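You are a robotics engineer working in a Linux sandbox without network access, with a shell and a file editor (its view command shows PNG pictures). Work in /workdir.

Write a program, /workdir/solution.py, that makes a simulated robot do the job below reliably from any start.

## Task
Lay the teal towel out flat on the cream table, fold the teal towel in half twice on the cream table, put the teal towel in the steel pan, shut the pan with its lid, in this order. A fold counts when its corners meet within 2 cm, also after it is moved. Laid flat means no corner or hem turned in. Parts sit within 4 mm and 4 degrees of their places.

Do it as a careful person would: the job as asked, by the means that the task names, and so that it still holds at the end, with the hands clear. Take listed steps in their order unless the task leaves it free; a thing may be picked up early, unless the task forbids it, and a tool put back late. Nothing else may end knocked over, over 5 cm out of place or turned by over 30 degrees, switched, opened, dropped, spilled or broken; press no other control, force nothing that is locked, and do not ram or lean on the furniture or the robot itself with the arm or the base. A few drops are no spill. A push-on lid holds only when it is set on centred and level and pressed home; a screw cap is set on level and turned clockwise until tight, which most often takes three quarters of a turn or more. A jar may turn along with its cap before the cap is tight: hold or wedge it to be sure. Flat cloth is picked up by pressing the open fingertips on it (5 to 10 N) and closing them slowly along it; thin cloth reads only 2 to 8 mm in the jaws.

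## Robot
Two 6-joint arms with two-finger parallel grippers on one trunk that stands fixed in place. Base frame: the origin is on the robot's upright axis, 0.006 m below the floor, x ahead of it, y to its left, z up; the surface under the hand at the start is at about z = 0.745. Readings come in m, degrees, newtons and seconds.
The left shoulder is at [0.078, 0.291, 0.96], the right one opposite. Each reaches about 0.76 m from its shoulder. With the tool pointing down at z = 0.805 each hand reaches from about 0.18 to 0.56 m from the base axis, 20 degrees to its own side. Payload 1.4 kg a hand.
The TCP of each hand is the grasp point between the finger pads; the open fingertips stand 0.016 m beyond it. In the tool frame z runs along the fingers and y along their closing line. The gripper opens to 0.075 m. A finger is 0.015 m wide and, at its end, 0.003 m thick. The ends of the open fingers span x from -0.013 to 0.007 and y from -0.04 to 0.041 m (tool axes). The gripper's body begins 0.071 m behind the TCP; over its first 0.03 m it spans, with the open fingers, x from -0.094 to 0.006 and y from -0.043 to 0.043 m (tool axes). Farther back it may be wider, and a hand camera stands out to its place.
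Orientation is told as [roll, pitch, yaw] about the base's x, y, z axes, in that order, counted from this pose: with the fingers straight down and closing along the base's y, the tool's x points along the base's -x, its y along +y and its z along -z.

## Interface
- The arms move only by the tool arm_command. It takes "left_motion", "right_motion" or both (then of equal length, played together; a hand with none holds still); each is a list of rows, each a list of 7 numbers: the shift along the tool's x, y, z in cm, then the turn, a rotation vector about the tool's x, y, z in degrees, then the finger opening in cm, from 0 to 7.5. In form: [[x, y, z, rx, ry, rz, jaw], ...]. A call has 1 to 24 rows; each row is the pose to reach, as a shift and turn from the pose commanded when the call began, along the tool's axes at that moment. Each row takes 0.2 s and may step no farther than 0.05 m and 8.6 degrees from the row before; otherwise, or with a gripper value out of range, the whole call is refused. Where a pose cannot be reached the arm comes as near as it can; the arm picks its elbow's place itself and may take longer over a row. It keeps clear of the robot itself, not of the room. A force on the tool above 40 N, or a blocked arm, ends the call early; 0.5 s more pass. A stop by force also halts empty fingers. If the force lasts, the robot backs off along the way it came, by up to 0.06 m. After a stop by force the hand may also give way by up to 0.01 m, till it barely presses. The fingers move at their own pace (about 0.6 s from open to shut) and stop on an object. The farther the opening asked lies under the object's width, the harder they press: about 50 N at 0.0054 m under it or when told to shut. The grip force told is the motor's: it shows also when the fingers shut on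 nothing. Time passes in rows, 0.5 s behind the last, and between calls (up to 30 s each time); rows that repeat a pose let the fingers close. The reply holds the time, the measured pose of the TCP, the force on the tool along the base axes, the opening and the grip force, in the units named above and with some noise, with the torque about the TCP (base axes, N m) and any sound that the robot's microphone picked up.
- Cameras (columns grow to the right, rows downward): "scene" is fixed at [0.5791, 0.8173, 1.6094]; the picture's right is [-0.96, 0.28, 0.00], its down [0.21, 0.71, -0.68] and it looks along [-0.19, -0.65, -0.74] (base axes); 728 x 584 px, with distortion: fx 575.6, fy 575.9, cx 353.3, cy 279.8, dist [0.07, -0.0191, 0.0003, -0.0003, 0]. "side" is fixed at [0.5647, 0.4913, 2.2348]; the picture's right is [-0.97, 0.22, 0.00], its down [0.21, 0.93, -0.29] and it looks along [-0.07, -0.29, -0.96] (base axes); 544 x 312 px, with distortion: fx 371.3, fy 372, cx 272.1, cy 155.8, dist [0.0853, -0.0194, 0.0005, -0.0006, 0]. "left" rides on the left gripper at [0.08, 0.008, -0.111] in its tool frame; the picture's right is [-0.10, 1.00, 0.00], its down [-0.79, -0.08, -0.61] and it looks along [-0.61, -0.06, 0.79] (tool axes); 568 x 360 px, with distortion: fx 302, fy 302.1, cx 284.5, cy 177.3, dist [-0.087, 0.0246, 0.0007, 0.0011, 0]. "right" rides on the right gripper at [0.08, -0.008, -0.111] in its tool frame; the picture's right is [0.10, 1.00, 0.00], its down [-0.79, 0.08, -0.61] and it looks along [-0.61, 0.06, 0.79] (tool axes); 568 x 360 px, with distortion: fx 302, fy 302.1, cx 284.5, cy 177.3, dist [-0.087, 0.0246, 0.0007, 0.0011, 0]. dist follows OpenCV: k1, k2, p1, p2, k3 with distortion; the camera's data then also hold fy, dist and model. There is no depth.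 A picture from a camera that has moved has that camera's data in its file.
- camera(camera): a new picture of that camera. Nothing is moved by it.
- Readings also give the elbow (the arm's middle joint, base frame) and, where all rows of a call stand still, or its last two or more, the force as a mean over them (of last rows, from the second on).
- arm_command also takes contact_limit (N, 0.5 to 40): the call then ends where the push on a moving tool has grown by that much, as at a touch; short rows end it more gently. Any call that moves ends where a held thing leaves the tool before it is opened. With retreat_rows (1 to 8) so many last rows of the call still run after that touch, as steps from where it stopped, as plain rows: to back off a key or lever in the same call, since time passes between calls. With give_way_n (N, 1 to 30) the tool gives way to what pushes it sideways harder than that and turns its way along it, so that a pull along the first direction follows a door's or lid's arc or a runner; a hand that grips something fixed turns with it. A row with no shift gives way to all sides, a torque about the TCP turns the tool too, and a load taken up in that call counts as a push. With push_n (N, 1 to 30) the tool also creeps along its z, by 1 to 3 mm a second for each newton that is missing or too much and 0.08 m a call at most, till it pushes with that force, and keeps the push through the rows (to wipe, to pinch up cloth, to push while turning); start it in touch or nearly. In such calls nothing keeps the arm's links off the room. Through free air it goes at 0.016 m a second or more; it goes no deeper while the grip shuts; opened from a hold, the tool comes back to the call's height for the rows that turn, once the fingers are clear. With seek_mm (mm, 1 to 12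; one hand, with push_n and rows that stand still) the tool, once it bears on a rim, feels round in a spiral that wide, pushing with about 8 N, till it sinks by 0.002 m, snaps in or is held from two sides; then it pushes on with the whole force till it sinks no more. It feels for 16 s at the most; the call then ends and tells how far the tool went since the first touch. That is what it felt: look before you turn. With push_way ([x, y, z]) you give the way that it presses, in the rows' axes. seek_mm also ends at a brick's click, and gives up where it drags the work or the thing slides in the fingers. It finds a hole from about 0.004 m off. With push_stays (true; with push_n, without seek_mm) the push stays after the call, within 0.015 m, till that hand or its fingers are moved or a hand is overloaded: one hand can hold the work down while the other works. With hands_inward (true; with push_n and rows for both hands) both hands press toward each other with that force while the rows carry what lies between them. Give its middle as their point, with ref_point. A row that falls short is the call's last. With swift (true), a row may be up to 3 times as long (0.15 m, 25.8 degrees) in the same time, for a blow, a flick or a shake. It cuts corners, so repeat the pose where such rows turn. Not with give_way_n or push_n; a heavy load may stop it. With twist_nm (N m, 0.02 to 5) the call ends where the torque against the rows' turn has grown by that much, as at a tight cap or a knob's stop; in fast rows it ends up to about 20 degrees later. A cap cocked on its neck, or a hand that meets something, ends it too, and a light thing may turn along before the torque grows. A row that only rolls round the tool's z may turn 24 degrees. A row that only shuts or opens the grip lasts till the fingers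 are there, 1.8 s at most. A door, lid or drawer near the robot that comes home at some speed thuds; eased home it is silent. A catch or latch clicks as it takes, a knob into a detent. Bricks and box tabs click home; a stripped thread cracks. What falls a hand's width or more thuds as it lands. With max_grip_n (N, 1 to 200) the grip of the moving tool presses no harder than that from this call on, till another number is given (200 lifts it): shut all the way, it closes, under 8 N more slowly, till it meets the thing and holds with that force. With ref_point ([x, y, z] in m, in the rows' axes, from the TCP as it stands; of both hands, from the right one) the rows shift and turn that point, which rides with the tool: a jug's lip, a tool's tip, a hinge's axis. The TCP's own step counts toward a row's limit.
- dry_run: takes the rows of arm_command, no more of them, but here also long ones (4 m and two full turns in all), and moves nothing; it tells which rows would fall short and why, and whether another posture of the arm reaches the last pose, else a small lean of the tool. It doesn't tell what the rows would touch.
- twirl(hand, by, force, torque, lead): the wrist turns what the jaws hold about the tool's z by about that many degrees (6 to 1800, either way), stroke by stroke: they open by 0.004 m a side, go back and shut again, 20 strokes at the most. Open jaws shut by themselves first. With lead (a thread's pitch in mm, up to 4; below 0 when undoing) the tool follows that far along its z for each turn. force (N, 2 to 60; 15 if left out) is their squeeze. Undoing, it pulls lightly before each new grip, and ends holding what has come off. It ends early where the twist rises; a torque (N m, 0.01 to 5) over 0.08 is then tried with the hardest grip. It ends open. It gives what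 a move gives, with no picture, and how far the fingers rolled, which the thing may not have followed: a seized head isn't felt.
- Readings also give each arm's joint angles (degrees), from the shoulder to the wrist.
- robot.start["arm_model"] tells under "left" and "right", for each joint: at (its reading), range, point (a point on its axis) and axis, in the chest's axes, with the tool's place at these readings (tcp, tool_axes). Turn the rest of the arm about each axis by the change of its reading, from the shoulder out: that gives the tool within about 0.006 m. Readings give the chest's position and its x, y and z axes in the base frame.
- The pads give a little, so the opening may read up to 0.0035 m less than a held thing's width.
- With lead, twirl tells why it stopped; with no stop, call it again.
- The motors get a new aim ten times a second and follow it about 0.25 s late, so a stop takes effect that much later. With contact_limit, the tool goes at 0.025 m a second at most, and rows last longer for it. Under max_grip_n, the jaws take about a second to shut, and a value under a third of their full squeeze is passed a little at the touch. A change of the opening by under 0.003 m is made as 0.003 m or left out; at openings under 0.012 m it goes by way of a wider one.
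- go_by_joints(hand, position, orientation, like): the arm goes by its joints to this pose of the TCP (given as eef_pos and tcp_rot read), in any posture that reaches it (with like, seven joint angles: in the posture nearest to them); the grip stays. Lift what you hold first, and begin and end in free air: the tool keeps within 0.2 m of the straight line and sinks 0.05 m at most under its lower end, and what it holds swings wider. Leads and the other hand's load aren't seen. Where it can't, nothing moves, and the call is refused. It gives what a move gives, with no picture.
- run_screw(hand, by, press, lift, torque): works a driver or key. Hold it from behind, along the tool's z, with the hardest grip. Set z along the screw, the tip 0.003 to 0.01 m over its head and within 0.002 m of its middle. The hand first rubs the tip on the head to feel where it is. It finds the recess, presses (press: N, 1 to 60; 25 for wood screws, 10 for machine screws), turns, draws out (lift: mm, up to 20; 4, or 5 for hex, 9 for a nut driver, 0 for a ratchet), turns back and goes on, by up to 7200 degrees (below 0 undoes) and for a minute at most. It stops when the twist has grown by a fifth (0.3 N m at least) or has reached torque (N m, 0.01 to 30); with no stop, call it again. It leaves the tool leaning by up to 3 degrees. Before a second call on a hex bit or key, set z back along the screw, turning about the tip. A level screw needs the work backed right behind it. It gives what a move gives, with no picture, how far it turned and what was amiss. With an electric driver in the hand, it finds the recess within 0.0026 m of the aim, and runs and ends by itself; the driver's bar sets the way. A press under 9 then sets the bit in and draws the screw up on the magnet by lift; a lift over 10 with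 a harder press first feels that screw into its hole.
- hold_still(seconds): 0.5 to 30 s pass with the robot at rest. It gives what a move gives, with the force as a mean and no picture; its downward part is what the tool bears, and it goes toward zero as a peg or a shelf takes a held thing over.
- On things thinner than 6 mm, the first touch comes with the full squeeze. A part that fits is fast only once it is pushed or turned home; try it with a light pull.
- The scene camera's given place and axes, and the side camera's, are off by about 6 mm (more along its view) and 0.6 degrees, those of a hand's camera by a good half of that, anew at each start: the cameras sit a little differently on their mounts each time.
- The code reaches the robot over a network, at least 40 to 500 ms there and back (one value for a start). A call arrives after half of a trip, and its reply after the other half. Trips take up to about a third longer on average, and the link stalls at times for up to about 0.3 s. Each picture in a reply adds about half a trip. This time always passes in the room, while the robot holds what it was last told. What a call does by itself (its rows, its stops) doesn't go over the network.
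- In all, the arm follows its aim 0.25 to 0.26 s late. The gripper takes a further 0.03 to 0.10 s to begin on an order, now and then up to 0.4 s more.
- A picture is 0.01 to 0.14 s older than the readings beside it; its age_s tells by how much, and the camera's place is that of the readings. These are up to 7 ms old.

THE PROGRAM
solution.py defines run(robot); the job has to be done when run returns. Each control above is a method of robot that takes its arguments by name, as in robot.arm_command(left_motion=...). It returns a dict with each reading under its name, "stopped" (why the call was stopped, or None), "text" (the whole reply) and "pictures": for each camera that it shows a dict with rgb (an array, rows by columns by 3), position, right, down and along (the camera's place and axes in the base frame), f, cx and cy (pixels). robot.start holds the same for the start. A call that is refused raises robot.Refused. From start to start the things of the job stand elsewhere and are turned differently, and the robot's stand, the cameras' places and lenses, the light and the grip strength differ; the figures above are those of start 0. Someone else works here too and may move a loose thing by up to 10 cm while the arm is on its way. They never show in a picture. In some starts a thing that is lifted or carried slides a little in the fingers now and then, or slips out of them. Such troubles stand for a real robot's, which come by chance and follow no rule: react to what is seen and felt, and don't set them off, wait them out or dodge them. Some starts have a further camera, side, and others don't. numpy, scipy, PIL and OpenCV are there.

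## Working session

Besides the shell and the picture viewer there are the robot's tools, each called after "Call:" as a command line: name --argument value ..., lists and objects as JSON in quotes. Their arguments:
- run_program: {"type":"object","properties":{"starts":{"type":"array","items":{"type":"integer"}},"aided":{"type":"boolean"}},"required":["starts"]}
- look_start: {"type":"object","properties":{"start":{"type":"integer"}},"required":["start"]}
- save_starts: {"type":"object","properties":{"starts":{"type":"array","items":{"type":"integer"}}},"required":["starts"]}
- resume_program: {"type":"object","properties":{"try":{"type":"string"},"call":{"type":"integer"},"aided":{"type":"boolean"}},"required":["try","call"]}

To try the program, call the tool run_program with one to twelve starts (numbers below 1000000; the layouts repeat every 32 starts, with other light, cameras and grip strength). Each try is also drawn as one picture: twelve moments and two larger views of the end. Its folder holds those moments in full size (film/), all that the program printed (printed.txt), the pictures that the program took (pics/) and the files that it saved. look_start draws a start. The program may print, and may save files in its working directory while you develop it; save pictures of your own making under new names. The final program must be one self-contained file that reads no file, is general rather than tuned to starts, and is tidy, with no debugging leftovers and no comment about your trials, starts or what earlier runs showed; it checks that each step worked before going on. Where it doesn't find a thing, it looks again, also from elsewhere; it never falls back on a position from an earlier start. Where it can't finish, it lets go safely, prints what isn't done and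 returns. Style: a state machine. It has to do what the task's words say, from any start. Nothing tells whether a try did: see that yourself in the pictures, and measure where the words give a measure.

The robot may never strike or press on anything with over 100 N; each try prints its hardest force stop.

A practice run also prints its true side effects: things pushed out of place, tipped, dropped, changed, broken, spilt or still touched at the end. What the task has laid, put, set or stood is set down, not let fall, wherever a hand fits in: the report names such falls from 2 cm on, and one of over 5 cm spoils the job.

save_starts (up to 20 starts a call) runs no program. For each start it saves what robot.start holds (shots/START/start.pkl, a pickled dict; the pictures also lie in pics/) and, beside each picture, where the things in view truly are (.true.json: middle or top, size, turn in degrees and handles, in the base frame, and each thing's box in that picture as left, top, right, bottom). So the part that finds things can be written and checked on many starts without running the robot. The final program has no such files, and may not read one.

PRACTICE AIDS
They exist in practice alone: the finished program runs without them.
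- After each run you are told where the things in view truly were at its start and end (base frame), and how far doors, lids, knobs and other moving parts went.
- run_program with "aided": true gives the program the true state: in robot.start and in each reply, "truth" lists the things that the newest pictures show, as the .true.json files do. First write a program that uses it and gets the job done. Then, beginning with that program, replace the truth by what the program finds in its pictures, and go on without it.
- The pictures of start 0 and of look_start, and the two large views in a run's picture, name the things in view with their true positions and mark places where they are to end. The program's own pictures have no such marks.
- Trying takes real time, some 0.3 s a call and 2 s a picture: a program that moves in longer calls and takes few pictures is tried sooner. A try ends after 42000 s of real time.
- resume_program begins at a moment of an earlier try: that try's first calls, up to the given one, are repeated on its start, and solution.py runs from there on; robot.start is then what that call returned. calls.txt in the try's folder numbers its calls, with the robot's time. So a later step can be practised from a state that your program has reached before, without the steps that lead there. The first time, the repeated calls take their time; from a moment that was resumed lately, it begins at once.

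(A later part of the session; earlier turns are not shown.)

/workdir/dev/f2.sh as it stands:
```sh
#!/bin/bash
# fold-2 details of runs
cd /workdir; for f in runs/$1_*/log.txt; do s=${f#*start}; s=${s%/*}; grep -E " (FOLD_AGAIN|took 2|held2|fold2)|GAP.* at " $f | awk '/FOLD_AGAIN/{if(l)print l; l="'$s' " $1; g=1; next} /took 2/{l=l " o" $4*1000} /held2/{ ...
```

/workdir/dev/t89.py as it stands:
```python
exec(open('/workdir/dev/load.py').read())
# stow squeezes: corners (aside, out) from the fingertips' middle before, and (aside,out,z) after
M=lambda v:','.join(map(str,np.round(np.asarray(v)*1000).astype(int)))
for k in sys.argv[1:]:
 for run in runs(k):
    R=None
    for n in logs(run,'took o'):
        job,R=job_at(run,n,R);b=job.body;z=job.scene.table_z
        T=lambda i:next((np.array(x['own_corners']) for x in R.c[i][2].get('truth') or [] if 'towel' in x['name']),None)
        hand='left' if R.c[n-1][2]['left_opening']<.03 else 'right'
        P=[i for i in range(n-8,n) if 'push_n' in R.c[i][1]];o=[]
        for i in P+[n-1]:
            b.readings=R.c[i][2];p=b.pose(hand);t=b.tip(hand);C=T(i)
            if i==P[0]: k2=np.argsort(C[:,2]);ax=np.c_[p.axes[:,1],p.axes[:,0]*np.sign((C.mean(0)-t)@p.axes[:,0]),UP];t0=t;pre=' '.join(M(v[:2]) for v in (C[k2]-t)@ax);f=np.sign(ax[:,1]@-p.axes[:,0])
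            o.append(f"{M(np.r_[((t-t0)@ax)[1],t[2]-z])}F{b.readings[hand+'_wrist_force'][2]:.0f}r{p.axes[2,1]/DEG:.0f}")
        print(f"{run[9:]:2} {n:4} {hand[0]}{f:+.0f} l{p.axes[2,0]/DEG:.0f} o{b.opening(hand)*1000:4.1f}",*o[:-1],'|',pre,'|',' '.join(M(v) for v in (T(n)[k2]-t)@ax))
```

Call:
run_program --starts '[55,56,57,58,59,60,61,62,63,64,39,43]' --aided true

```text
start 55: the program ran to its end; ended at 1099 s after 585 calls; force stops 1, the hardest at 40 N; side effects: none; picture: runs/110_start55/film.png
truly, at the start (base frame, m): teal towel middle [0.31, -0.004, 0.766], its own corners [[0.375, 0.079, 0.748], [0.34, -0.083, 0.747], [0.366, -0.021, 0.796], [0.176, 0.063, 0.747]], 26% lying open; cream table top [0.473, -0.051, 0.744], turned -90.0 degrees; steel pan top [0.37, -0.416, 0.748], turned -87.0 degrees; steel pan middle [0.37, -0.416, 0.774], turned -87.0 degrees; clear pan lid middle [0.46, 0.363, 0.764], turned 90.0 degrees
truly, at the end (base frame, m): teal towel middle [0.393, -0.006, 0.765], its own corners [[0.323, -0.102, 0.747], [0.415, 0.018, 0.765], [0.437, 0.181, 0.751], [0.396, -0.015, 0.747]], 27% lying open; cream table top [0.473, -0.051, 0.744], turned -90.0 degrees; steel pan top [0.37, -0.416, 0.748], turned -87.0 degrees; steel pan middle [0.37, -0.416, 0.774], turned -87.0 degrees; clear pan lid middle [0.46, 0.468, 0.764], turned 90.0 degrees

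start 56: the program ran to its end; ended at 1221 s after 677 calls; force stops 1, the hardest at 40 N; side effects: none; picture: runs/110_start56/film.png
truly, at the start (base frame, m): teal towel middle [0.437, -0.075, 0.766], its own corners [[0.529, -0.014, 0.752], [0.459, -0.145, 0.757], [0.478, -0.098, 0.788], [0.329, 0.025, 0.748]], 27% lying open; cream table top [0.542, -0.101, 0.745], turned -96.0 degrees; steel pan top [0.54, -0.413, 0.749], turned 85.0 degrees; steel pan middle [0.54, -0.413, 0.775], turned 85.0 degrees; clear pan lid middle [0.543, 0.237, 0.765], turned 129.0 degrees
truly, at the end (base frame, m): teal towel middle [0.531, -0.415, 0.764], its own corners [[0.439, -0.469, 0.752], [0.406, -0.447, 0.768], [0.404, -0.455, 0.753], [0.422, -0.456, 0.752]], 24% lying open; cream table top [0.542, -0.101, 0.745], turned -96.0 degrees; steel pan top [0.54, -0.413, 0.749], turned 85.0 degrees; steel pan middle [0.54, -0.413, 0.775], turned 85.0 degrees; clear pan lid middle [0.416, 0.421, 0.765], turned 86.0 degrees

start 57: the program ran to its end; ended at 872 s after 424 calls; force stops 1, the hardest at 40 N; side effects: none; picture: runs/110_start57/film.png
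truly, at the start (base frame, m): teal towel middle [0.414, 0.022, 0.761], its own corners [[0.5, 0.077, 0.742], [0.408, -0.066, 0.74], [0.486, -0.033, 0.755], [0.306, 0.127, 0.74]], 25% lying open; cream table top [0.547, 0.046, 0.738], turned -76.0 degrees; steel pan top [0.541, -0.342, 0.741], turned -113.0 degrees; steel pan middle [0.541, -0.342, 0.767], turned -113.0 degrees; clear pan lid middle [0.421, 0.431, 0.757], turned -178.0 degrees
truly, at the end (base frame, m): teal towel middle [0.531, -0.335, 0.76], its own corners [[0.39, -0.34, 0.752], [0.396, -0.339, 0.748], [0.583, -0.453, 0.746], [0.394, -0.342, 0.77]], 25% lying open; cream table top [0.547, 0.046, 0.738], turned -76.0 degrees; steel pan top [0.541, -0.342, 0.741], turned -113.0 degrees; steel pan middle [0.541, -0.342, 0.767], turned -113.0 degrees; clear pan lid middle [0.457, 0.529, 0.757], turned -88.0 degrees

start 58: the program ran to its end; ended at 1175 s after 723 calls; force stops 0; side effects: none; picture: runs/110_start58/film.png
truly, at the start (base frame, m): teal towel middle [0.337, -0.04, 0.764], its own corners [[0.388, 0.052, 0.746], [0.377, -0.111, 0.745], [0.404, -0.047, 0.793], [0.191, 0.005, 0.745]], 26% lying open; cream table top [0.477, -0.071, 0.742], turned -89.0 degrees; steel pan top [0.452, -0.489, 0.746], turned 124.0 degrees; steel pan middle [0.452, -0.489, 0.772], turned 124.0 degrees; clear pan lid middle [0.479, 0.395, 0.762], turned -90.0 degrees
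truly, at the end (base frame, m): teal towel middle [0.393, 0.021, 0.748], its own corners [[0.455, -0.204, 0.753], [0.462, 0.243, 0.754], [0.454, 0.246, 0.748], [0.461, -0.198, 0.746]], 51% lying open; cream table top [0.477, -0.071, 0.742], turned -89.0 degrees; steel pan top [0.453, -0.488, 0.746], turned 124.0 degrees; steel pan middle [0.453, -0.488, 0.772], turned 124.0 degrees; clear pan lid middle [0.403, 0.458, 0.762], turned -90.0 degrees

start 59: the program ran to its end; ended at 562 s after 357 calls; force stops 0; side effects: none; picture: runs/110_start59/film.png
truly, at the start (base frame, m): teal towel middle [0.54, 0.102, 0.756], its own corners [[0.628, 0.17, 0.741], [0.554, 0.024, 0.738], [0.562, 0.088, 0.801], [0.425, 0.194, 0.738]], 29% lying open; cream table top [0.622, 0.024, 0.735], turned -99.0 degrees; steel pan top [0.422, -0.379, 0.739], turned 180.0 degrees; steel pan middle [0.422, -0.379, 0.765], turned 180.0 degrees; clear pan lid middle [0.605, 0.461, 0.755], turned 82.0 degrees
truly, at the end (base frame, m): teal towel middle [0.42, -0.377, 0.756], its own corners [[0.371, -0.257, 0.768], [0.373, -0.272, 0.766], [0.364, -0.272, 0.751], [0.371, -0.262, 0.779]], 24% lying open; cream table top [0.622, 0.024, 0.735], turned -99.0 degrees; steel pan top [0.423, -0.379, 0.739], turned 180.0 degrees; steel pan middle [0.423, -0.379, 0.765], turned 180.0 degrees; clear pan lid middle [0.513, 0.51, 0.755], turned 82.0 degrees

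start 60: the program ran to its end; ended at 1150 s after 723 calls; force stops 1, the hardest at 40 N; side effects: none; picture: runs/110_start60/film.png
truly, at the start (base frame, m): teal towel middle [0.503, -0.155, 0.764], its own corners [[0.528, -0.057, 0.744], [0.555, -0.218, 0.743], [0.587, -0.143, 0.758], [0.351, -0.141, 0.743]], 24% lying open; cream table top [0.54, -0.094, 0.74], turned -77.0 degrees; steel pan top [0.465, -0.462, 0.744], turned -168.0 degrees; steel pan middle [0.465, -0.462, 0.77], turned -168.0 degrees; clear pan lid middle [0.396, 0.231, 0.76], turned -32.0 degrees
truly, at the end (base frame, m): teal towel middle [0.392, 0.016, 0.746], its own corners [[0.453, -0.205, 0.749], [0.446, 0.236, 0.761], [0.464, 0.238, 0.743], [0.457, -0.209, 0.743]], 52% lying open; cream table top [0.54, -0.094, 0.74], turned -77.0 degrees; steel pan top [0.465, -0.462, 0.744], turned -168.0 degrees; steel pan middle [0.465, -0.462, 0.77], turned -168.0 degrees; clear pan lid middle [0.448, 0.482, 0.76], turned -76.0 degrees

start 61: the program ran to its end; ended at 990 s after 559 calls; force stops 0; side effects: none; picture: runs/110_start61/film.png
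truly, at the start (base frame, m): teal towel middle [0.509, 0.091, 0.755], its own corners [[0.581, 0.172, 0.738], [0.537, 0.014, 0.735], [0.558, 0.079, 0.791], [0.381, 0.162, 0.736]], 26% lying open; cream table top [0.614, 0.103, 0.733], turned -80.0 degrees; steel pan top [0.573, -0.267, 0.737], turned -167.0 degrees; steel pan middle [0.573, -0.267, 0.763], turned -167.0 degrees; clear pan lid middle [0.424, 0.417, 0.753], turned -79.0 degrees
truly, at the end (base frame, m): teal towel middle [0.442, 0.112, 0.75], its own corners [[0.427, 0.315, 0.749], [0.444, 0.136, 0.736], [0.396, -0.059, 0.739], [0.457, 0.13, 0.741]], 34% lying open; cream table top [0.614, 0.103, 0.733], turned -80.0 degrees; steel pan top [0.573, -0.267, 0.737], turned -167.0 degrees; steel pan middle [0.573, -0.267, 0.763], turned -167.0 degrees; clear pan lid middle [0.397, 0.569, 0.753], turned -80.0 degrees

start 62: the program ran to its end; ended at 1301 s after 699 calls; force stops 0; side effects: none; picture: runs/110_start62/film.png
truly, at the start (base frame, m): teal towel middle [0.418, 0.011, 0.762], its own corners [[0.469, 0.108, 0.748], [0.446, -0.055, 0.745], [0.439, 0.0, 0.807], [0.273, 0.052, 0.745]], 29% lying open; cream table top [0.489, 0.008, 0.742], turned -82.0 degrees; steel pan top [0.514, -0.405, 0.746], turned 2.0 degrees; steel pan middle [0.514, -0.405, 0.772], turned 2.0 degrees; clear pan lid middle [0.4, 0.404, 0.762], turned -43.0 degrees
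truly, at the end (base frame, m): teal towel middle [0.523, -0.421, 0.762], its own corners [[0.46, -0.292, 0.784], [0.43, -0.491, 0.749], [0.464, -0.291, 0.758], [0.459, -0.29, 0.769]], 26% lying open; cream table top [0.489, 0.008, 0.742], turned -82.0 degrees; steel pan top [0.514, -0.405, 0.746], turned 2.0 degrees; steel pan middle [0.514, -0.405, 0.772], turned 2.0 degrees; clear pan lid middle [0.354, 0.513, 0.762], turned -73.0 degrees

start 63: the program ran to its end; ended at 1470 s after 828 calls; force stops 0; side effects: none; picture: runs/110_start63/film.png
truly, at the start (base frame, m): teal towel middle [0.463, -0.028, 0.766], its own corners [[0.561, 0.025, 0.75], [0.481, -0.107, 0.756], [0.488, -0.05, 0.806], [0.362, 0.075, 0.747]], 27% lying open; cream table top [0.491, -0.037, 0.744], turned -93.0 degrees; steel pan top [0.441, -0.39, 0.748], turned 159.0 degrees; steel pan middle [0.441, -0.39, 0.774], turned 159.0 degrees; clear pan lid middle [0.499, 0.315, 0.764], turned 145.0 degrees
truly, at the end (base frame, m): teal towel middle [0.433, -0.407, 0.765], its own corners [[0.429, -0.261, 0.76], [0.369, -0.49, 0.786], [0.428, -0.262, 0.777], [0.424, -0.263, 0.764]], 24% lying open; cream table top [0.491, -0.037, 0.744], turned -93.0 degrees; steel pan top [0.442, -0.389, 0.748], turned 158.0 degrees; steel pan middle [0.442, -0.389, 0.774], turned 158.0 degrees; clear pan lid middle [0.341, 0.48, 0.764], turned 93.0 degrees

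start 64: the program ran to its end; ended at 557 s after 344 calls; force stops 0; side effects: none; picture: runs/110_start64/film.png
truly, at the start (base frame, m): teal towel middle [0.398, 0.083, 0.762], its own corners [[0.448, 0.174, 0.743], [0.437, 0.009, 0.742], [0.479, 0.068, 0.775], [0.254, 0.137, 0.742]], 26% lying open; cream table top [0.495, 0.028, 0.739], turned -91.0 degrees; steel pan top [0.46, -0.304, 0.743], turned 117.0 degrees; steel pan middle [0.46, -0.304, 0.769], turned 117.0 degrees; clear pan lid middle [0.406, 0.351, 0.759], turned -9.0 degrees
truly, at the end (base frame, m): teal towel middle [0.457, -0.305, 0.755], its own corners [[0.387, -0.41, 0.772], [0.39, -0.415, 0.752], [0.384, -0.41, 0.746], [0.393, -0.403, 0.777]], 26% lying open; cream table top [0.495, 0.028, 0.739], turned -91.0 degrees; steel pan top [0.461, -0.304, 0.743], turned 117.0 degrees; steel pan middle [0.461, -0.304, 0.769], turned 117.0 degrees; clear pan lid middle [0.42, 0.528, 0.759], turned 89.0 degrees

start 39: the program ran to its end; ended at 1006 s after 573 calls; force stops 0; side effects: none; picture: runs/110_start39/film.png
truly, at the start (base frame, m): teal towel middle [0.386, -0.153, 0.761], its own corners [[0.486, -0.11, 0.746], [0.371, -0.227, 0.743], [0.387, -0.162, 0.804], [0.295, -0.033, 0.743]], 29% lying open; cream table top [0.479, -0.13, 0.74], turned -104.0 degrees; steel pan top [0.417, -0.47, 0.744], turned 159.0 degrees; steel pan middle [0.417, -0.47, 0.77], turned 159.0 degrees; clear pan lid middle [0.438, 0.25, 0.76], turned 63.0 degrees
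truly, at the end (base frame, m): teal towel middle [0.386, 0.032, 0.757], its own corners [[0.423, -0.171, 0.746], [0.393, 0.034, 0.743], [0.325, 0.122, 0.743], [0.388, 0.009, 0.757]], 30% lying open; cream table top [0.479, -0.13, 0.74], turned -104.0 degrees; steel pan top [0.417, -0.47, 0.744], turned 159.0 degrees; steel pan middle [0.417, -0.47, 0.77], turned 159.0 degrees; clear pan lid middle [0.433, 0.407, 0.76], turned 78.0 degrees

start 43: the program ran to its end; ended at 1249 s after 741 calls; force stops 1, the hardest at 40 N; side effects: none; picture: runs/110_start43/film.png
truly, at the start (base frame, m): teal towel middle [0.391, -0.135, 0.767], its own corners [[0.479, -0.072, 0.751], [0.402, -0.22, 0.748], [0.45, -0.175, 0.788], [0.278, -0.04, 0.748]], 26% lying open; cream table top [0.468, -0.144, 0.745], turned -99.0 degrees; steel pan top [0.409, -0.467, 0.749], turned 40.0 degrees; steel pan middle [0.409, -0.467, 0.775], turned 40.0 degrees; clear pan lid middle [0.476, 0.196, 0.765], turned -138.0 degrees
truly, at the end (base frame, m): teal towel middle [0.405, -0.461, 0.764], its own corners [[0.293, -0.397, 0.771], [0.292, -0.417, 0.756], [0.287, -0.43, 0.754], [0.292, -0.41, 0.784]], 25% lying open; cream table top [0.468, -0.144, 0.745], turned -99.0 degrees; steel pan top [0.409, -0.467, 0.749], turned 40.0 degrees; steel pan middle [0.409, -0.467, 0.775], turned 40.0 degrees; clear pan lid middle [0.373, 0.362, 0.765], turned -93.0 degrees
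```

```bash
cd /workdir; python3 dev/brief.py 110
```

```text
39: cal cs cs I(0.29) G t t S.32 h t S.35 h t S.41 h t S.47 flap L@238.39 I(0.99) sm I(1.0) hem L@303.37 I(0.99) sm I(1.0) hem !354:travel cs I(0.34) G t t S.50 flap L@467.35 I(0.9) sm I(0.99) F1@491 I(-6,6) F2@526<3,23> unf L@556 !557:guide cs I(0.3)
43: cal cs cs I(0.26) G t t S.47 flap L@149.38 I(0.95) sm I(0.98) hem L@214.39 I(1.0) F1@232 I(-2,7) F2@271<2,0>o4.2d10<1,7> I(19) cf<18n11l10c0/19> tidyo8.4(13)(18) I(18) cf<17n5l6c0/18> stow@350o12.5(12)(36) cp(14)<18n0l-c0/14> tidy I(14) G t t S.49 flap L@499.39 I(1.0) F1@517 I(-8,-7) F2@554<10,1>o4.2d10<5,3> I(20) cf<20n7l3c0/20> tidyo6.8(9)(18) I(18) cf<20n6l1c0/18> tidyo10.3(13)(14) I(14) cf<11n6l2c0/14> stow@662o12.2(14)(34) cp(34)<18n24l-c0/34> tidyo16.7(15)(34) cp(34)<29n25l-c0/34> tidy I(34)
55: cal cs cs I(0.26) G t t S.51 flap L@175.37 I(0.95) sm I(1.0) F1@201 I(7,-2) F2@236<11,0>o4.0d12<15,12> I(0.35) G t t S.37 h t S.46 flap L@420.39 I(0.88) sm I(0.91) hem L@468.38 I(0.99) sm I(1.0) F1@494 I(-6,10) F2@529<5,23> unf L@561.39 !569:guide cs I(0.27)
56: cal cs cs I(0.27) G t t S.51 flap L@153.35 I(0.98) F1@167 I(-2,0) F2@202<1,2>o3.5d11<1,0> I(21) cf<20n2l4c0/21> tidyo5.5(17)(20) I(20) cf<18n5l8c0/20> stow@284o11.8(16)(26) cp(26)<21n15l-c0/26> tidyo15.5(13)(33) cp(33)<26n16l-c0/33> tidyo15.5(12)(41) cp(42)<30n18l-c0/42> I(42) G t t S.48 flap L@482.36 I(0.99) F1@497 I(-7,6) F2@532<7,3>o4.3d10<2,7> I(17) cf<19n6l6c0/17> tidyo5.5(18)(14) I(14) cf<9n1l8c0/14> stow@611o12.0(16)(18) cp(18)<9n1l-c0/18> tidyo16.0(22)(40) cp(40)<5n10l-c0/40>
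57: cal cs cs I(0.25) G t t S !120:guide cs I(0.34) G t t S.51 flap L@235.36 I(1.0) sm I(1.0) F1@260 I(9,-2) F2@297<12,0>o4.2d12<3,No> I(25) cf<16n4l-c0/25> stow@338 drag(23) I(23) cf<16n2l13c0/23> stow@359o8.6(14)(210) cp(0.26)<18n1l-c0/210> tidyo11.8(207)(194) cp(0.25)<7n4l-c0/224>
58: cal cs !44:grasp cs I(0.26) G t t t S.46 flap L@200.32 !203:lay_out cs I(0.35) G t t S.51 flap L@315.37 I(0.98) F1@331 I(7,3) F2@367<1,8>o4.3d10<2,4> I(17) cf<15n1l8c0/17> stow@415o6.2(16)(262) cp(0.26)<11n5l-c0/262> tidy I(0.26) G t S.38 h t S.40 h t S.38 h t S.45 h t S.54 flap L@674.42 I(1.0) F1@693
59: cal cs cs I(0.29) G t t S.51 flap L@173.37 I(0.99) F1@189 I(-14,-3) F2@224<2,1>o4.0d9<12,0> I(13) cf<15n10l9c0/13> stow@273 drag(13) I(13) cf<10n8l5c0/13> stow@293o8.6(11)(17) cp(17)<7n3l-c0/17> tidyo16.9(13)(17) cp(17)<14n6l-c0/17>
60: cal cs cs I(0.24) G t t S.51 flap L@157.38 I(1.0) F1@175 I(5,7) F2@212<1,7>o3.7d7 !237:fold_again I(5,12) F2@251<1,4>o4.1d14<2,14> I(19) cf<18n3l12c0/19> stow@300 drag(19) I(19) cf<22n2l11c0/19> tidyo6.1(17)(19) I(19) cf<20n0l0c0/19> tidyo5.6(18)(18) I(18) cf<19n0l10c0/18> I(18) G t t S.45 h t S.51 flap L@558 !559:guide cs I(0.33) G t t S.51 flap L@676.37 I(1.0) F1@694
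61: cal cs cs I(0.26) G t t S.47 flap L@155.36 I(0.89) sm I(0.92) hem L@208.37 I(1.0) F1@226 I(7,-1) F2@266<1,1>o4.2d12<2,No> I(19) cf<22n13l-c0/19> tidyo4.8(16)(19) I(19) cf<21n7l7c0/19> tidyo5.8(16)(16) I(16) cf<19n6l8c0/16> I(16) G t t S.51 flap L@479.35 I(0.93) hem !526:travel cs !538:travel cs I(0.34)
62: cal cs cs I(0.29) G t t S.49 flap L@151.38 I(0.96) sm I(1.0) F1@177 I(5,-1) F2@214<2,1>o4.1d14<2,6> I(22) cf<18n5l9c0/22> tidyo5.9(18)(21) I(21) cf<23n6l6c0/21> tidyo8.9(16)(16) I(16) cf<18n7l4c0/16> stow@328 drag(17) I(17) cf<19n5l2c0/17> I(17) G t t S.46 flap L@461.42 I(0.82) hem L@507.39 I(1.0) F1@524 I(3,9) F2@562<1,8>o4.1d10<3,1> I(16) cf<14n1l8c0/16> stow@610 drag(14) I(14) cf<13n3l8c0/14> stow@631o6.7(6)(198) cp(0.26)<4n2l-c0/198> tidyo13.3(189)(203) cp(0.26)<7n2l-c0/203>
63: cal cs cs I(0.27) G t t S.49 flap L@161.37 I(1.0) F1@177 I(9,-4) F2@213<13,1>o4.2d10<2,10> I(16) cf<17n6l10c0/16> stow@261 drag(16) I(16) cf<14n5l9c0/16> stow@281o11.1(13)(226) cp(0.28)<23n1l-c0/226> tidyo11.7(213)(231) cp(0.26)<26n20l-c0/231> tidyo12.0(219)(237) cp(0.25)<29n20l-c0/237> I(0.25) G t t S.42 h t S.43 h t S.41 h t S.47 flap L@587.34 I(1.0) F1@600 I(-11,4) F2@636<10,31> unf L@668.37 I(1.0) F1@684 I(2,4) F2@723<1,7>o4.2d13<8,7> I(0.27) cf<10n2l7c0/169> stow@771 drag(169) I(0.27) cf<9n5l6c0/169> stow@791o8.7(148)(237) cp(0.24)<4n2l-c0/237>
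64: cal cs cs I(0.26) G t t S.51 flap L@153.38 I(1.0) F1@171 I(8,4) F2@209<0,2>o4.0d14<3,9> I(14) cf<14n12l9c0/14> stow@259 drag(14) I(14) cf<14n11l9c0/14> stow@279o8.8(15)(16) cp(16)<19n0l-c0/16> tidyo13.6(12)(12) cp(12)<16n7l-c0/12>
```

```bash
cd /workdir; python3 dev/t89.py 110 | cut -c1-150; for f in runs/110_*/log.txt; do s=${f#runs/110_start}; grep -A1 " laid " $f | sed 's/  */ /g; s/, /,/g; s/\],\[/|/g; s/\]\] \[\[.*//; s/\[\[//; s/\]\]//' | grep -v "^--" | paste - - | sed "s/^/${s%/*}/"; done
```

```text
43  333 r+1 l1 o 8.4 0,0F3r0 -1,0F-0r-0 -1,-1F11r-0 | 1,16 9,19 -5,19 13,11 | 0,14,1 2,15,5 0,15,6 0,3,33
43  365 r-1 l0 o12.5 0,0F5r-0 1,-1F12r0 | -3,13 -8,16 4,20 -15,12 | -5,10,2 2,13,15 3,14,32 -6,5,26
43  615 r+1 l0 o 6.8 0,0F4r0 -1,-1F12r-0 | 7,13 2,10 -3,18 16,11 | 0,11,1 1,5,6 2,12,10 3,3,23
43  645 r+1 l0 o10.3 0,0F4r1 -1,-1F12r-0 | 7,14 9,10 -4,19 12,12 | 1,17,2 4,13,7 1,18,8 4,5,21
43  677 r-1 l1 o12.2 0,1F3r-1 0,-1F12r0 | -3,17 -4,14 5,18 -10,13 | 2,17,0 -5,12,11 1,12,9 -6,5,33
43  711 r-1 l15 o16.7 0,5F7r0 2,7F2r-0 0,4F11r-0 | -4,19 17,9 29,20 19,19 | -3,19,13 7,19,8 6,21,20 3,15,45
56  266 r+1 l1 o 5.5 0,0F3r0 -1,1F1r-1 0,-2F9r-0 | -9,6 -10,6 -7,11 9,-1 | -6,2,0 -6,0,5 -5,-11,29 -1,-15,17
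56  300 r-1 l1 o11.8 0,0F3r-1 1,1F0r0 2,-2F11r0 | 10,18 9,18 -12,14 5,26 | 7,18,1 5,16,11 -1,9,23 5,23,31
56  335 r-1 l20 o15.5 0,6F5r-0 1,3F12r-4 | -21,12 -6,12 -9,19 2,28 | 4,7,-13 4,20,29 -9,21,33 -6,33,43
56  363 r-1 l11 o15.5 0,2F3r0 0,0F11r0 | -15,17 17,14 0,19 10,27 | 4,14,3 3,16,35 -7,17,45 -3,27,54
56  593 r+1 l0 o 5.5 0,-1F3r0 -1,-4F11r-0 | 1,10 6,13 -6,20 9,12 | -3,7,2 -3,9,6 -2,14,21 -4,-4,38
56  627 r-1 l1 o12.0 0,-1F3r-1 2,0F1r0 2,-3F10r0 | 8,19 6,21 2,30 -9,20 | 0,18,4 3,20,8 -1,25,21 -2,10,34
56  662 r-1 l11 o16.0 0,3F4r-0 3,4F-0r0 0,1F11r0 | -15,1 -11,6 -4,21 -4,17 | -2,-7,-9 5,2,5 3,19,14 -7,17,48
57  375 r-1 l-15 o 8.6 0,4F4r-0 0,4F0r0 0,3F9r0 | 8,13 -1,17 -3,20 -18,8 | 0,11,-3 2,12,2 -1,14,9 -3,-1,16
57  409 r+1 l0 o11.8 0,3F5r-0 2,2F13r-0 | 6,-9 -159,111 7,-16 -4,-7 | 6,-6,5 -160,107,-15 5,-18,21 -2,-5,30
58  433 r+1 l-0 o 6.2 0,1F3r0 -1,2F0r1 -1,2F-0r1 1,-1F10r1 | -3,7 -5,8 -2,17 -5,1 | -2,3,1 -2,3,7 -2,12,14 -1,-4,38
59  309 r-1 l-10 o 8.6 0,6F3r-1 1,4F12r1 | -2,21 9,12 10,17 3,11 | 0,18,-2 0,8,2 0,9,22 -1,2,28
59  342 r-1 l0 o16.9 0,4F5r0 1,3F14r-1 | -8,14 -1,10 9,24 5,19 | -6,18,11 0,12,22 6,23,27 2,15,46
60  336 l+1 l0 o 6.1 0,1F4r0 2,-1F11r-0 | -7,8 -1,18 4,12 7,0 | -2,1,4 0,8,10 1,3,20 1,-9,25
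60  368 l+1 l0 o 5.6 0,1F2r0 2,-1F10r-0 | -7,7 -2,16 1,12 10,1 | -1,3,1 -1,6,12 1,1,17 2,-12,21
61  320 l+1 l1 o 4.8 0,-1F5r0 1,-2F12r-0 | -12,11 -4,15 -2,18 7,7 | -4,5,2 -3,9,8 -3,10,13 -3,-6,29
61  352 l+1 l0 o 5.8 0,-1F3r0 1,-2F12r-0 | -6,10 -8,13 -3,16 9,5 | -3,8,2 -2,11,13 -4,11,16 -4,-5,33
62  277 l+1 l0 o 5.9 0,-1F4r-0 -2,0F0r-1 -1,0F-1r-1 1,-2F10r-1 | -5,8 1,11 0,16 17,5 | 0,4,2 1,5,8 1,8,21 2,-11,23
62  309 l+1 l1 o 8.9 0,0F3r-0 1,-2F12r-1 | 3,13 5,15 -2,16 17,7 | 2,12,3 2,13,9 -2,13,22 2,-3,23
62  647 r-1 l-10 o 6.7 0,3F4r-0 2,2F12r0 | 3,13 -1,16 0,19 2,5 | 1,9,-7 0,4,17 -2,2,31 3,-3,38
62  682 r+1 l0 o13.3 0,4F4r0 -3,4F-0r-1 0,3F14r-0 | -158,96 2,-21 0,-23 5,-19 | -147,93,-13 4,-20,21 3,-21,32 7,-17,45
63  296 r-1 l-0 o11.1 0,0F3r-0 1,-3F12r1 | 4,16 -4,21 7,26 -7,18 | 1,13,6 -1,17,11 5,5,35 -2,8,33
63  331 r+1 l1 o11.7 0,2F5r0 -2,2F-0r-1 -1,0F12r-1 | -161,120 3,-18 28,-5 8,-9 | -156,122,-16 -2,-15,11 9,-14,32 -2,-4,49
63  358 r+1 l0 o12.0 0,2F4r0 -1,0F12r-1 | -159,121 -2,-21 26,-19 11,-15 | -157,120,-12 1,-23,24 8,-24,33 -3,-7,62
63  807 r+1 l-10 o 8.7 0,1F4r0 -2,-2F12r0 | 4,-23 -2,-23 7,-24 -127,81 | 4,-15,8 0,-18,10 0,-14,30 -120,66,6
64  295 r-1 l-14 o 8.8 0,2F4r-0 2,3F0r1 2,0F11r1 | 1,15 -5,17 9,15 4,4 | -3,16,1 -4,16,8 0,14,8 0,-1,22
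64  329 r-1 l1 o13.6 0,3F5r-0 2,3F0r1 2,2F11r1 | 1,15 -7,11 -1,11 8,5 | 0,12,7 4,13,26 -3,9,43 4,1,45
43 371 laid 0.0076 -10,-3,3|-6,-1,28|-12,-5,31|-10,-3,15	 STOP 372 row 4 (right hand): the force on the tool passed its limit at 40 N (the readings are from
43 683 laid 0.0072 -14,-3,14|-8,-1,13|-13,-2,-1|0,1,34	 686 off o50.5 GAP 34 18,-8,5|-7,-1,6|-11,10,14|0,-1,28
56 306 laid 0.009 -17,-3,31|-7,-2,9|-8,1,-7|-6,2,27	 309 off o51.0 GAP 26 9,-11,6|-3,0,14|-3,-1,35|-3,12,36
56 633 laid 0.0085 -11,0,1|-7,2,37|-16,2,30|-9,0,12	 636 off o50.5 GAP 18 -2,-8,6|0,-7,11|3,9,13|-2,6,25
57 381 laid 0.0068 -7,-2,20|-6,-5,6|112,149,-35|6,-1,22	 384 off o48.6 GAP 210 -10,51,6|20,-151,7|-5,57,10|-5,43,19
58 439 laid 0.0045 5,0,10|13,0,16|-150,166,101|4,0,3	 442 off o51.1 GAP 262 4,59,7|1,61,13|-6,71,22|0,-191,59
59 315 laid 0.0054 -5,-1,31|2,1,13|-14,0,9|7,1,36	 318 off o50.8 GAP 17 8,-5,12|-1,-8,30|-2,9,32|-4,3,44
62 653 laid 0.0056 9,-2,41|100,148,-29|-8,-2,21|-9,0,27	 656 off o51.1 GAP 198 25,-146,6|-9,49,17|-5,49,27|-10,48,39
63 302 laid 0.0078 14,-4,35|-5,-2,11|131,164,-9|9,1,37	 305 off o51.0 GAP 226 23,-161,6|4,52,11|-22,60,34|-5,49,43
63 813 laid 0.006 -3,-1,16|181,130,-5|3,0,37|-3,0,20	 816 off o51.0 GAP 237 6,60,15|10,56,19|6,59,32|-21,-175,41
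64 301 laid 0.0059 -8,-4,13|-11,-1,14|-12,-3,6|8,-2,22	 304 off o50.8 GAP 16 2,4,6|6,-4,26|1,0,38|-9,-1,44
```

```bash
cd /workdir && dev/f2.sh 110 | grep GAP; grep -h -B1 "^[A-Z_]*: " runs/110_*/log.txt | grep -v "^--" | paste - - | sed 's/  */ /g; s/:[0-9]* </ </g' | cut -c1-150
```

```text
43 271 o4.2 H-5,4 l l6 t-10 456,-14 d10 H-13,-7 GAP 19 -2,-3,1|6,2,10|-6,-8,12|2,10,18
43 554 o4.2 H-7,7 l l6 t-15 454,3 d10 H-14,-4 GAP 20 2,1,1|-5,-1,7|-3,-9,13|6,9,21
56 202 o3.5 H-9,2 l l6 t-20 457,28 d11 H-14,0 GAP 21 -3,-4,2|-4,-5,8|2,-6,15|5,14,19
56 532 o4.3 H2,12 l l0 t-15 455,37 d10 H15,11 GAP 17 -4,2,2|3,3,7|-3,-10,17|3,6,23
57 297 o4.2 H1,15 l l0 t-40 458,172 d12 H-5,10 GAP 25 -10,-6,2|-1,-3,6|3,-6,11|6,13,19
58 367 o4.3 H0,9 r l0 t-30 457,-106 d10 H1,7 GAP 17 -2,0,3|1,-1,8|5,8,15|-4,-6,21
59 224 o4 H0,12 l l0 t-40 471,150 d9 H8,12 GAP 13 7,1,3|-6,0,9|-2,-5,19|0,4,23
60 251 o4.1 H8,13 l l0 t-30 466,107 d14 H7,12 GAP 19 -7,-4,5|4,-7,11|4,0,16|-3,11,22
61 266 o4.2 H-6,13 l l0 t-35 449,195 d12 H10,15 GAP 19 -7,-6,2|1,-3,5|5,-3,13|2,11,21
62 214 o4.1 H-2,14 l l0 t-30 455,132 d14 H-1,11 GAP 22 -7,-5,2|-1,-2,8|2,-6,14|6,13,19
62 562 o4.1 H4,11 l l0 t-30 456,123 d10 H9,5 GAP 16 -3,0,2|3,-1,9|6,-5,16|-5,6,21
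63 213 o4.2 H-1,15 l l0 t-30 454,127 d10 H5,12 GAP 16 -5,2,2|4,2,7|-1,-9,13|3,6,19
64 209 o4 H9,14 l l0 t-40 460,148 d14 H10,11 GAP 14 0,1,2|8,2,10|-3,-6,13|-5,4,21
 FAILED at 354 travel < go_to < hover < pinch_tip < pinch_hem < take_hem:2309	TAKE_HEM: an arm was held up on its way
 FAILED at 557 guide < carry < lay_out:2315	LAY_OUT: something slipped out of the fingers
 FAILED at 569 guide < carry < lay_out:2321	LAY_OUT: something slipped out of the fingers
 FAILED at 120 guide < carry < stretch:2272	STRETCH: something slipped out of the fingers
 FAILED at 44 grasp < take < shift < clear_site:2163	CLEAR_SITE: the fingers missed the lid's knob
 FAILED at 203 lay_out:2319	LAY_OUT: the hands don't hold a long side
 FAILED at 237 fold_again:2413	FOLD_AGAIN: the fingers hold too much or too little of the end
 FAILED at 559 guide < carry < lay_out:2315	LAY_OUT: something slipped out of the fingers
 FAILED at 526 travel < go_to < hover < pinch_tip < pinch_hem < take_hem:2309	TAKE_HEM: a hand didn't reach its place
 FAILED at 538 travel < clear_view < overview < clear_site:2158	CLEAR_SITE: an arm was held up on its way
```

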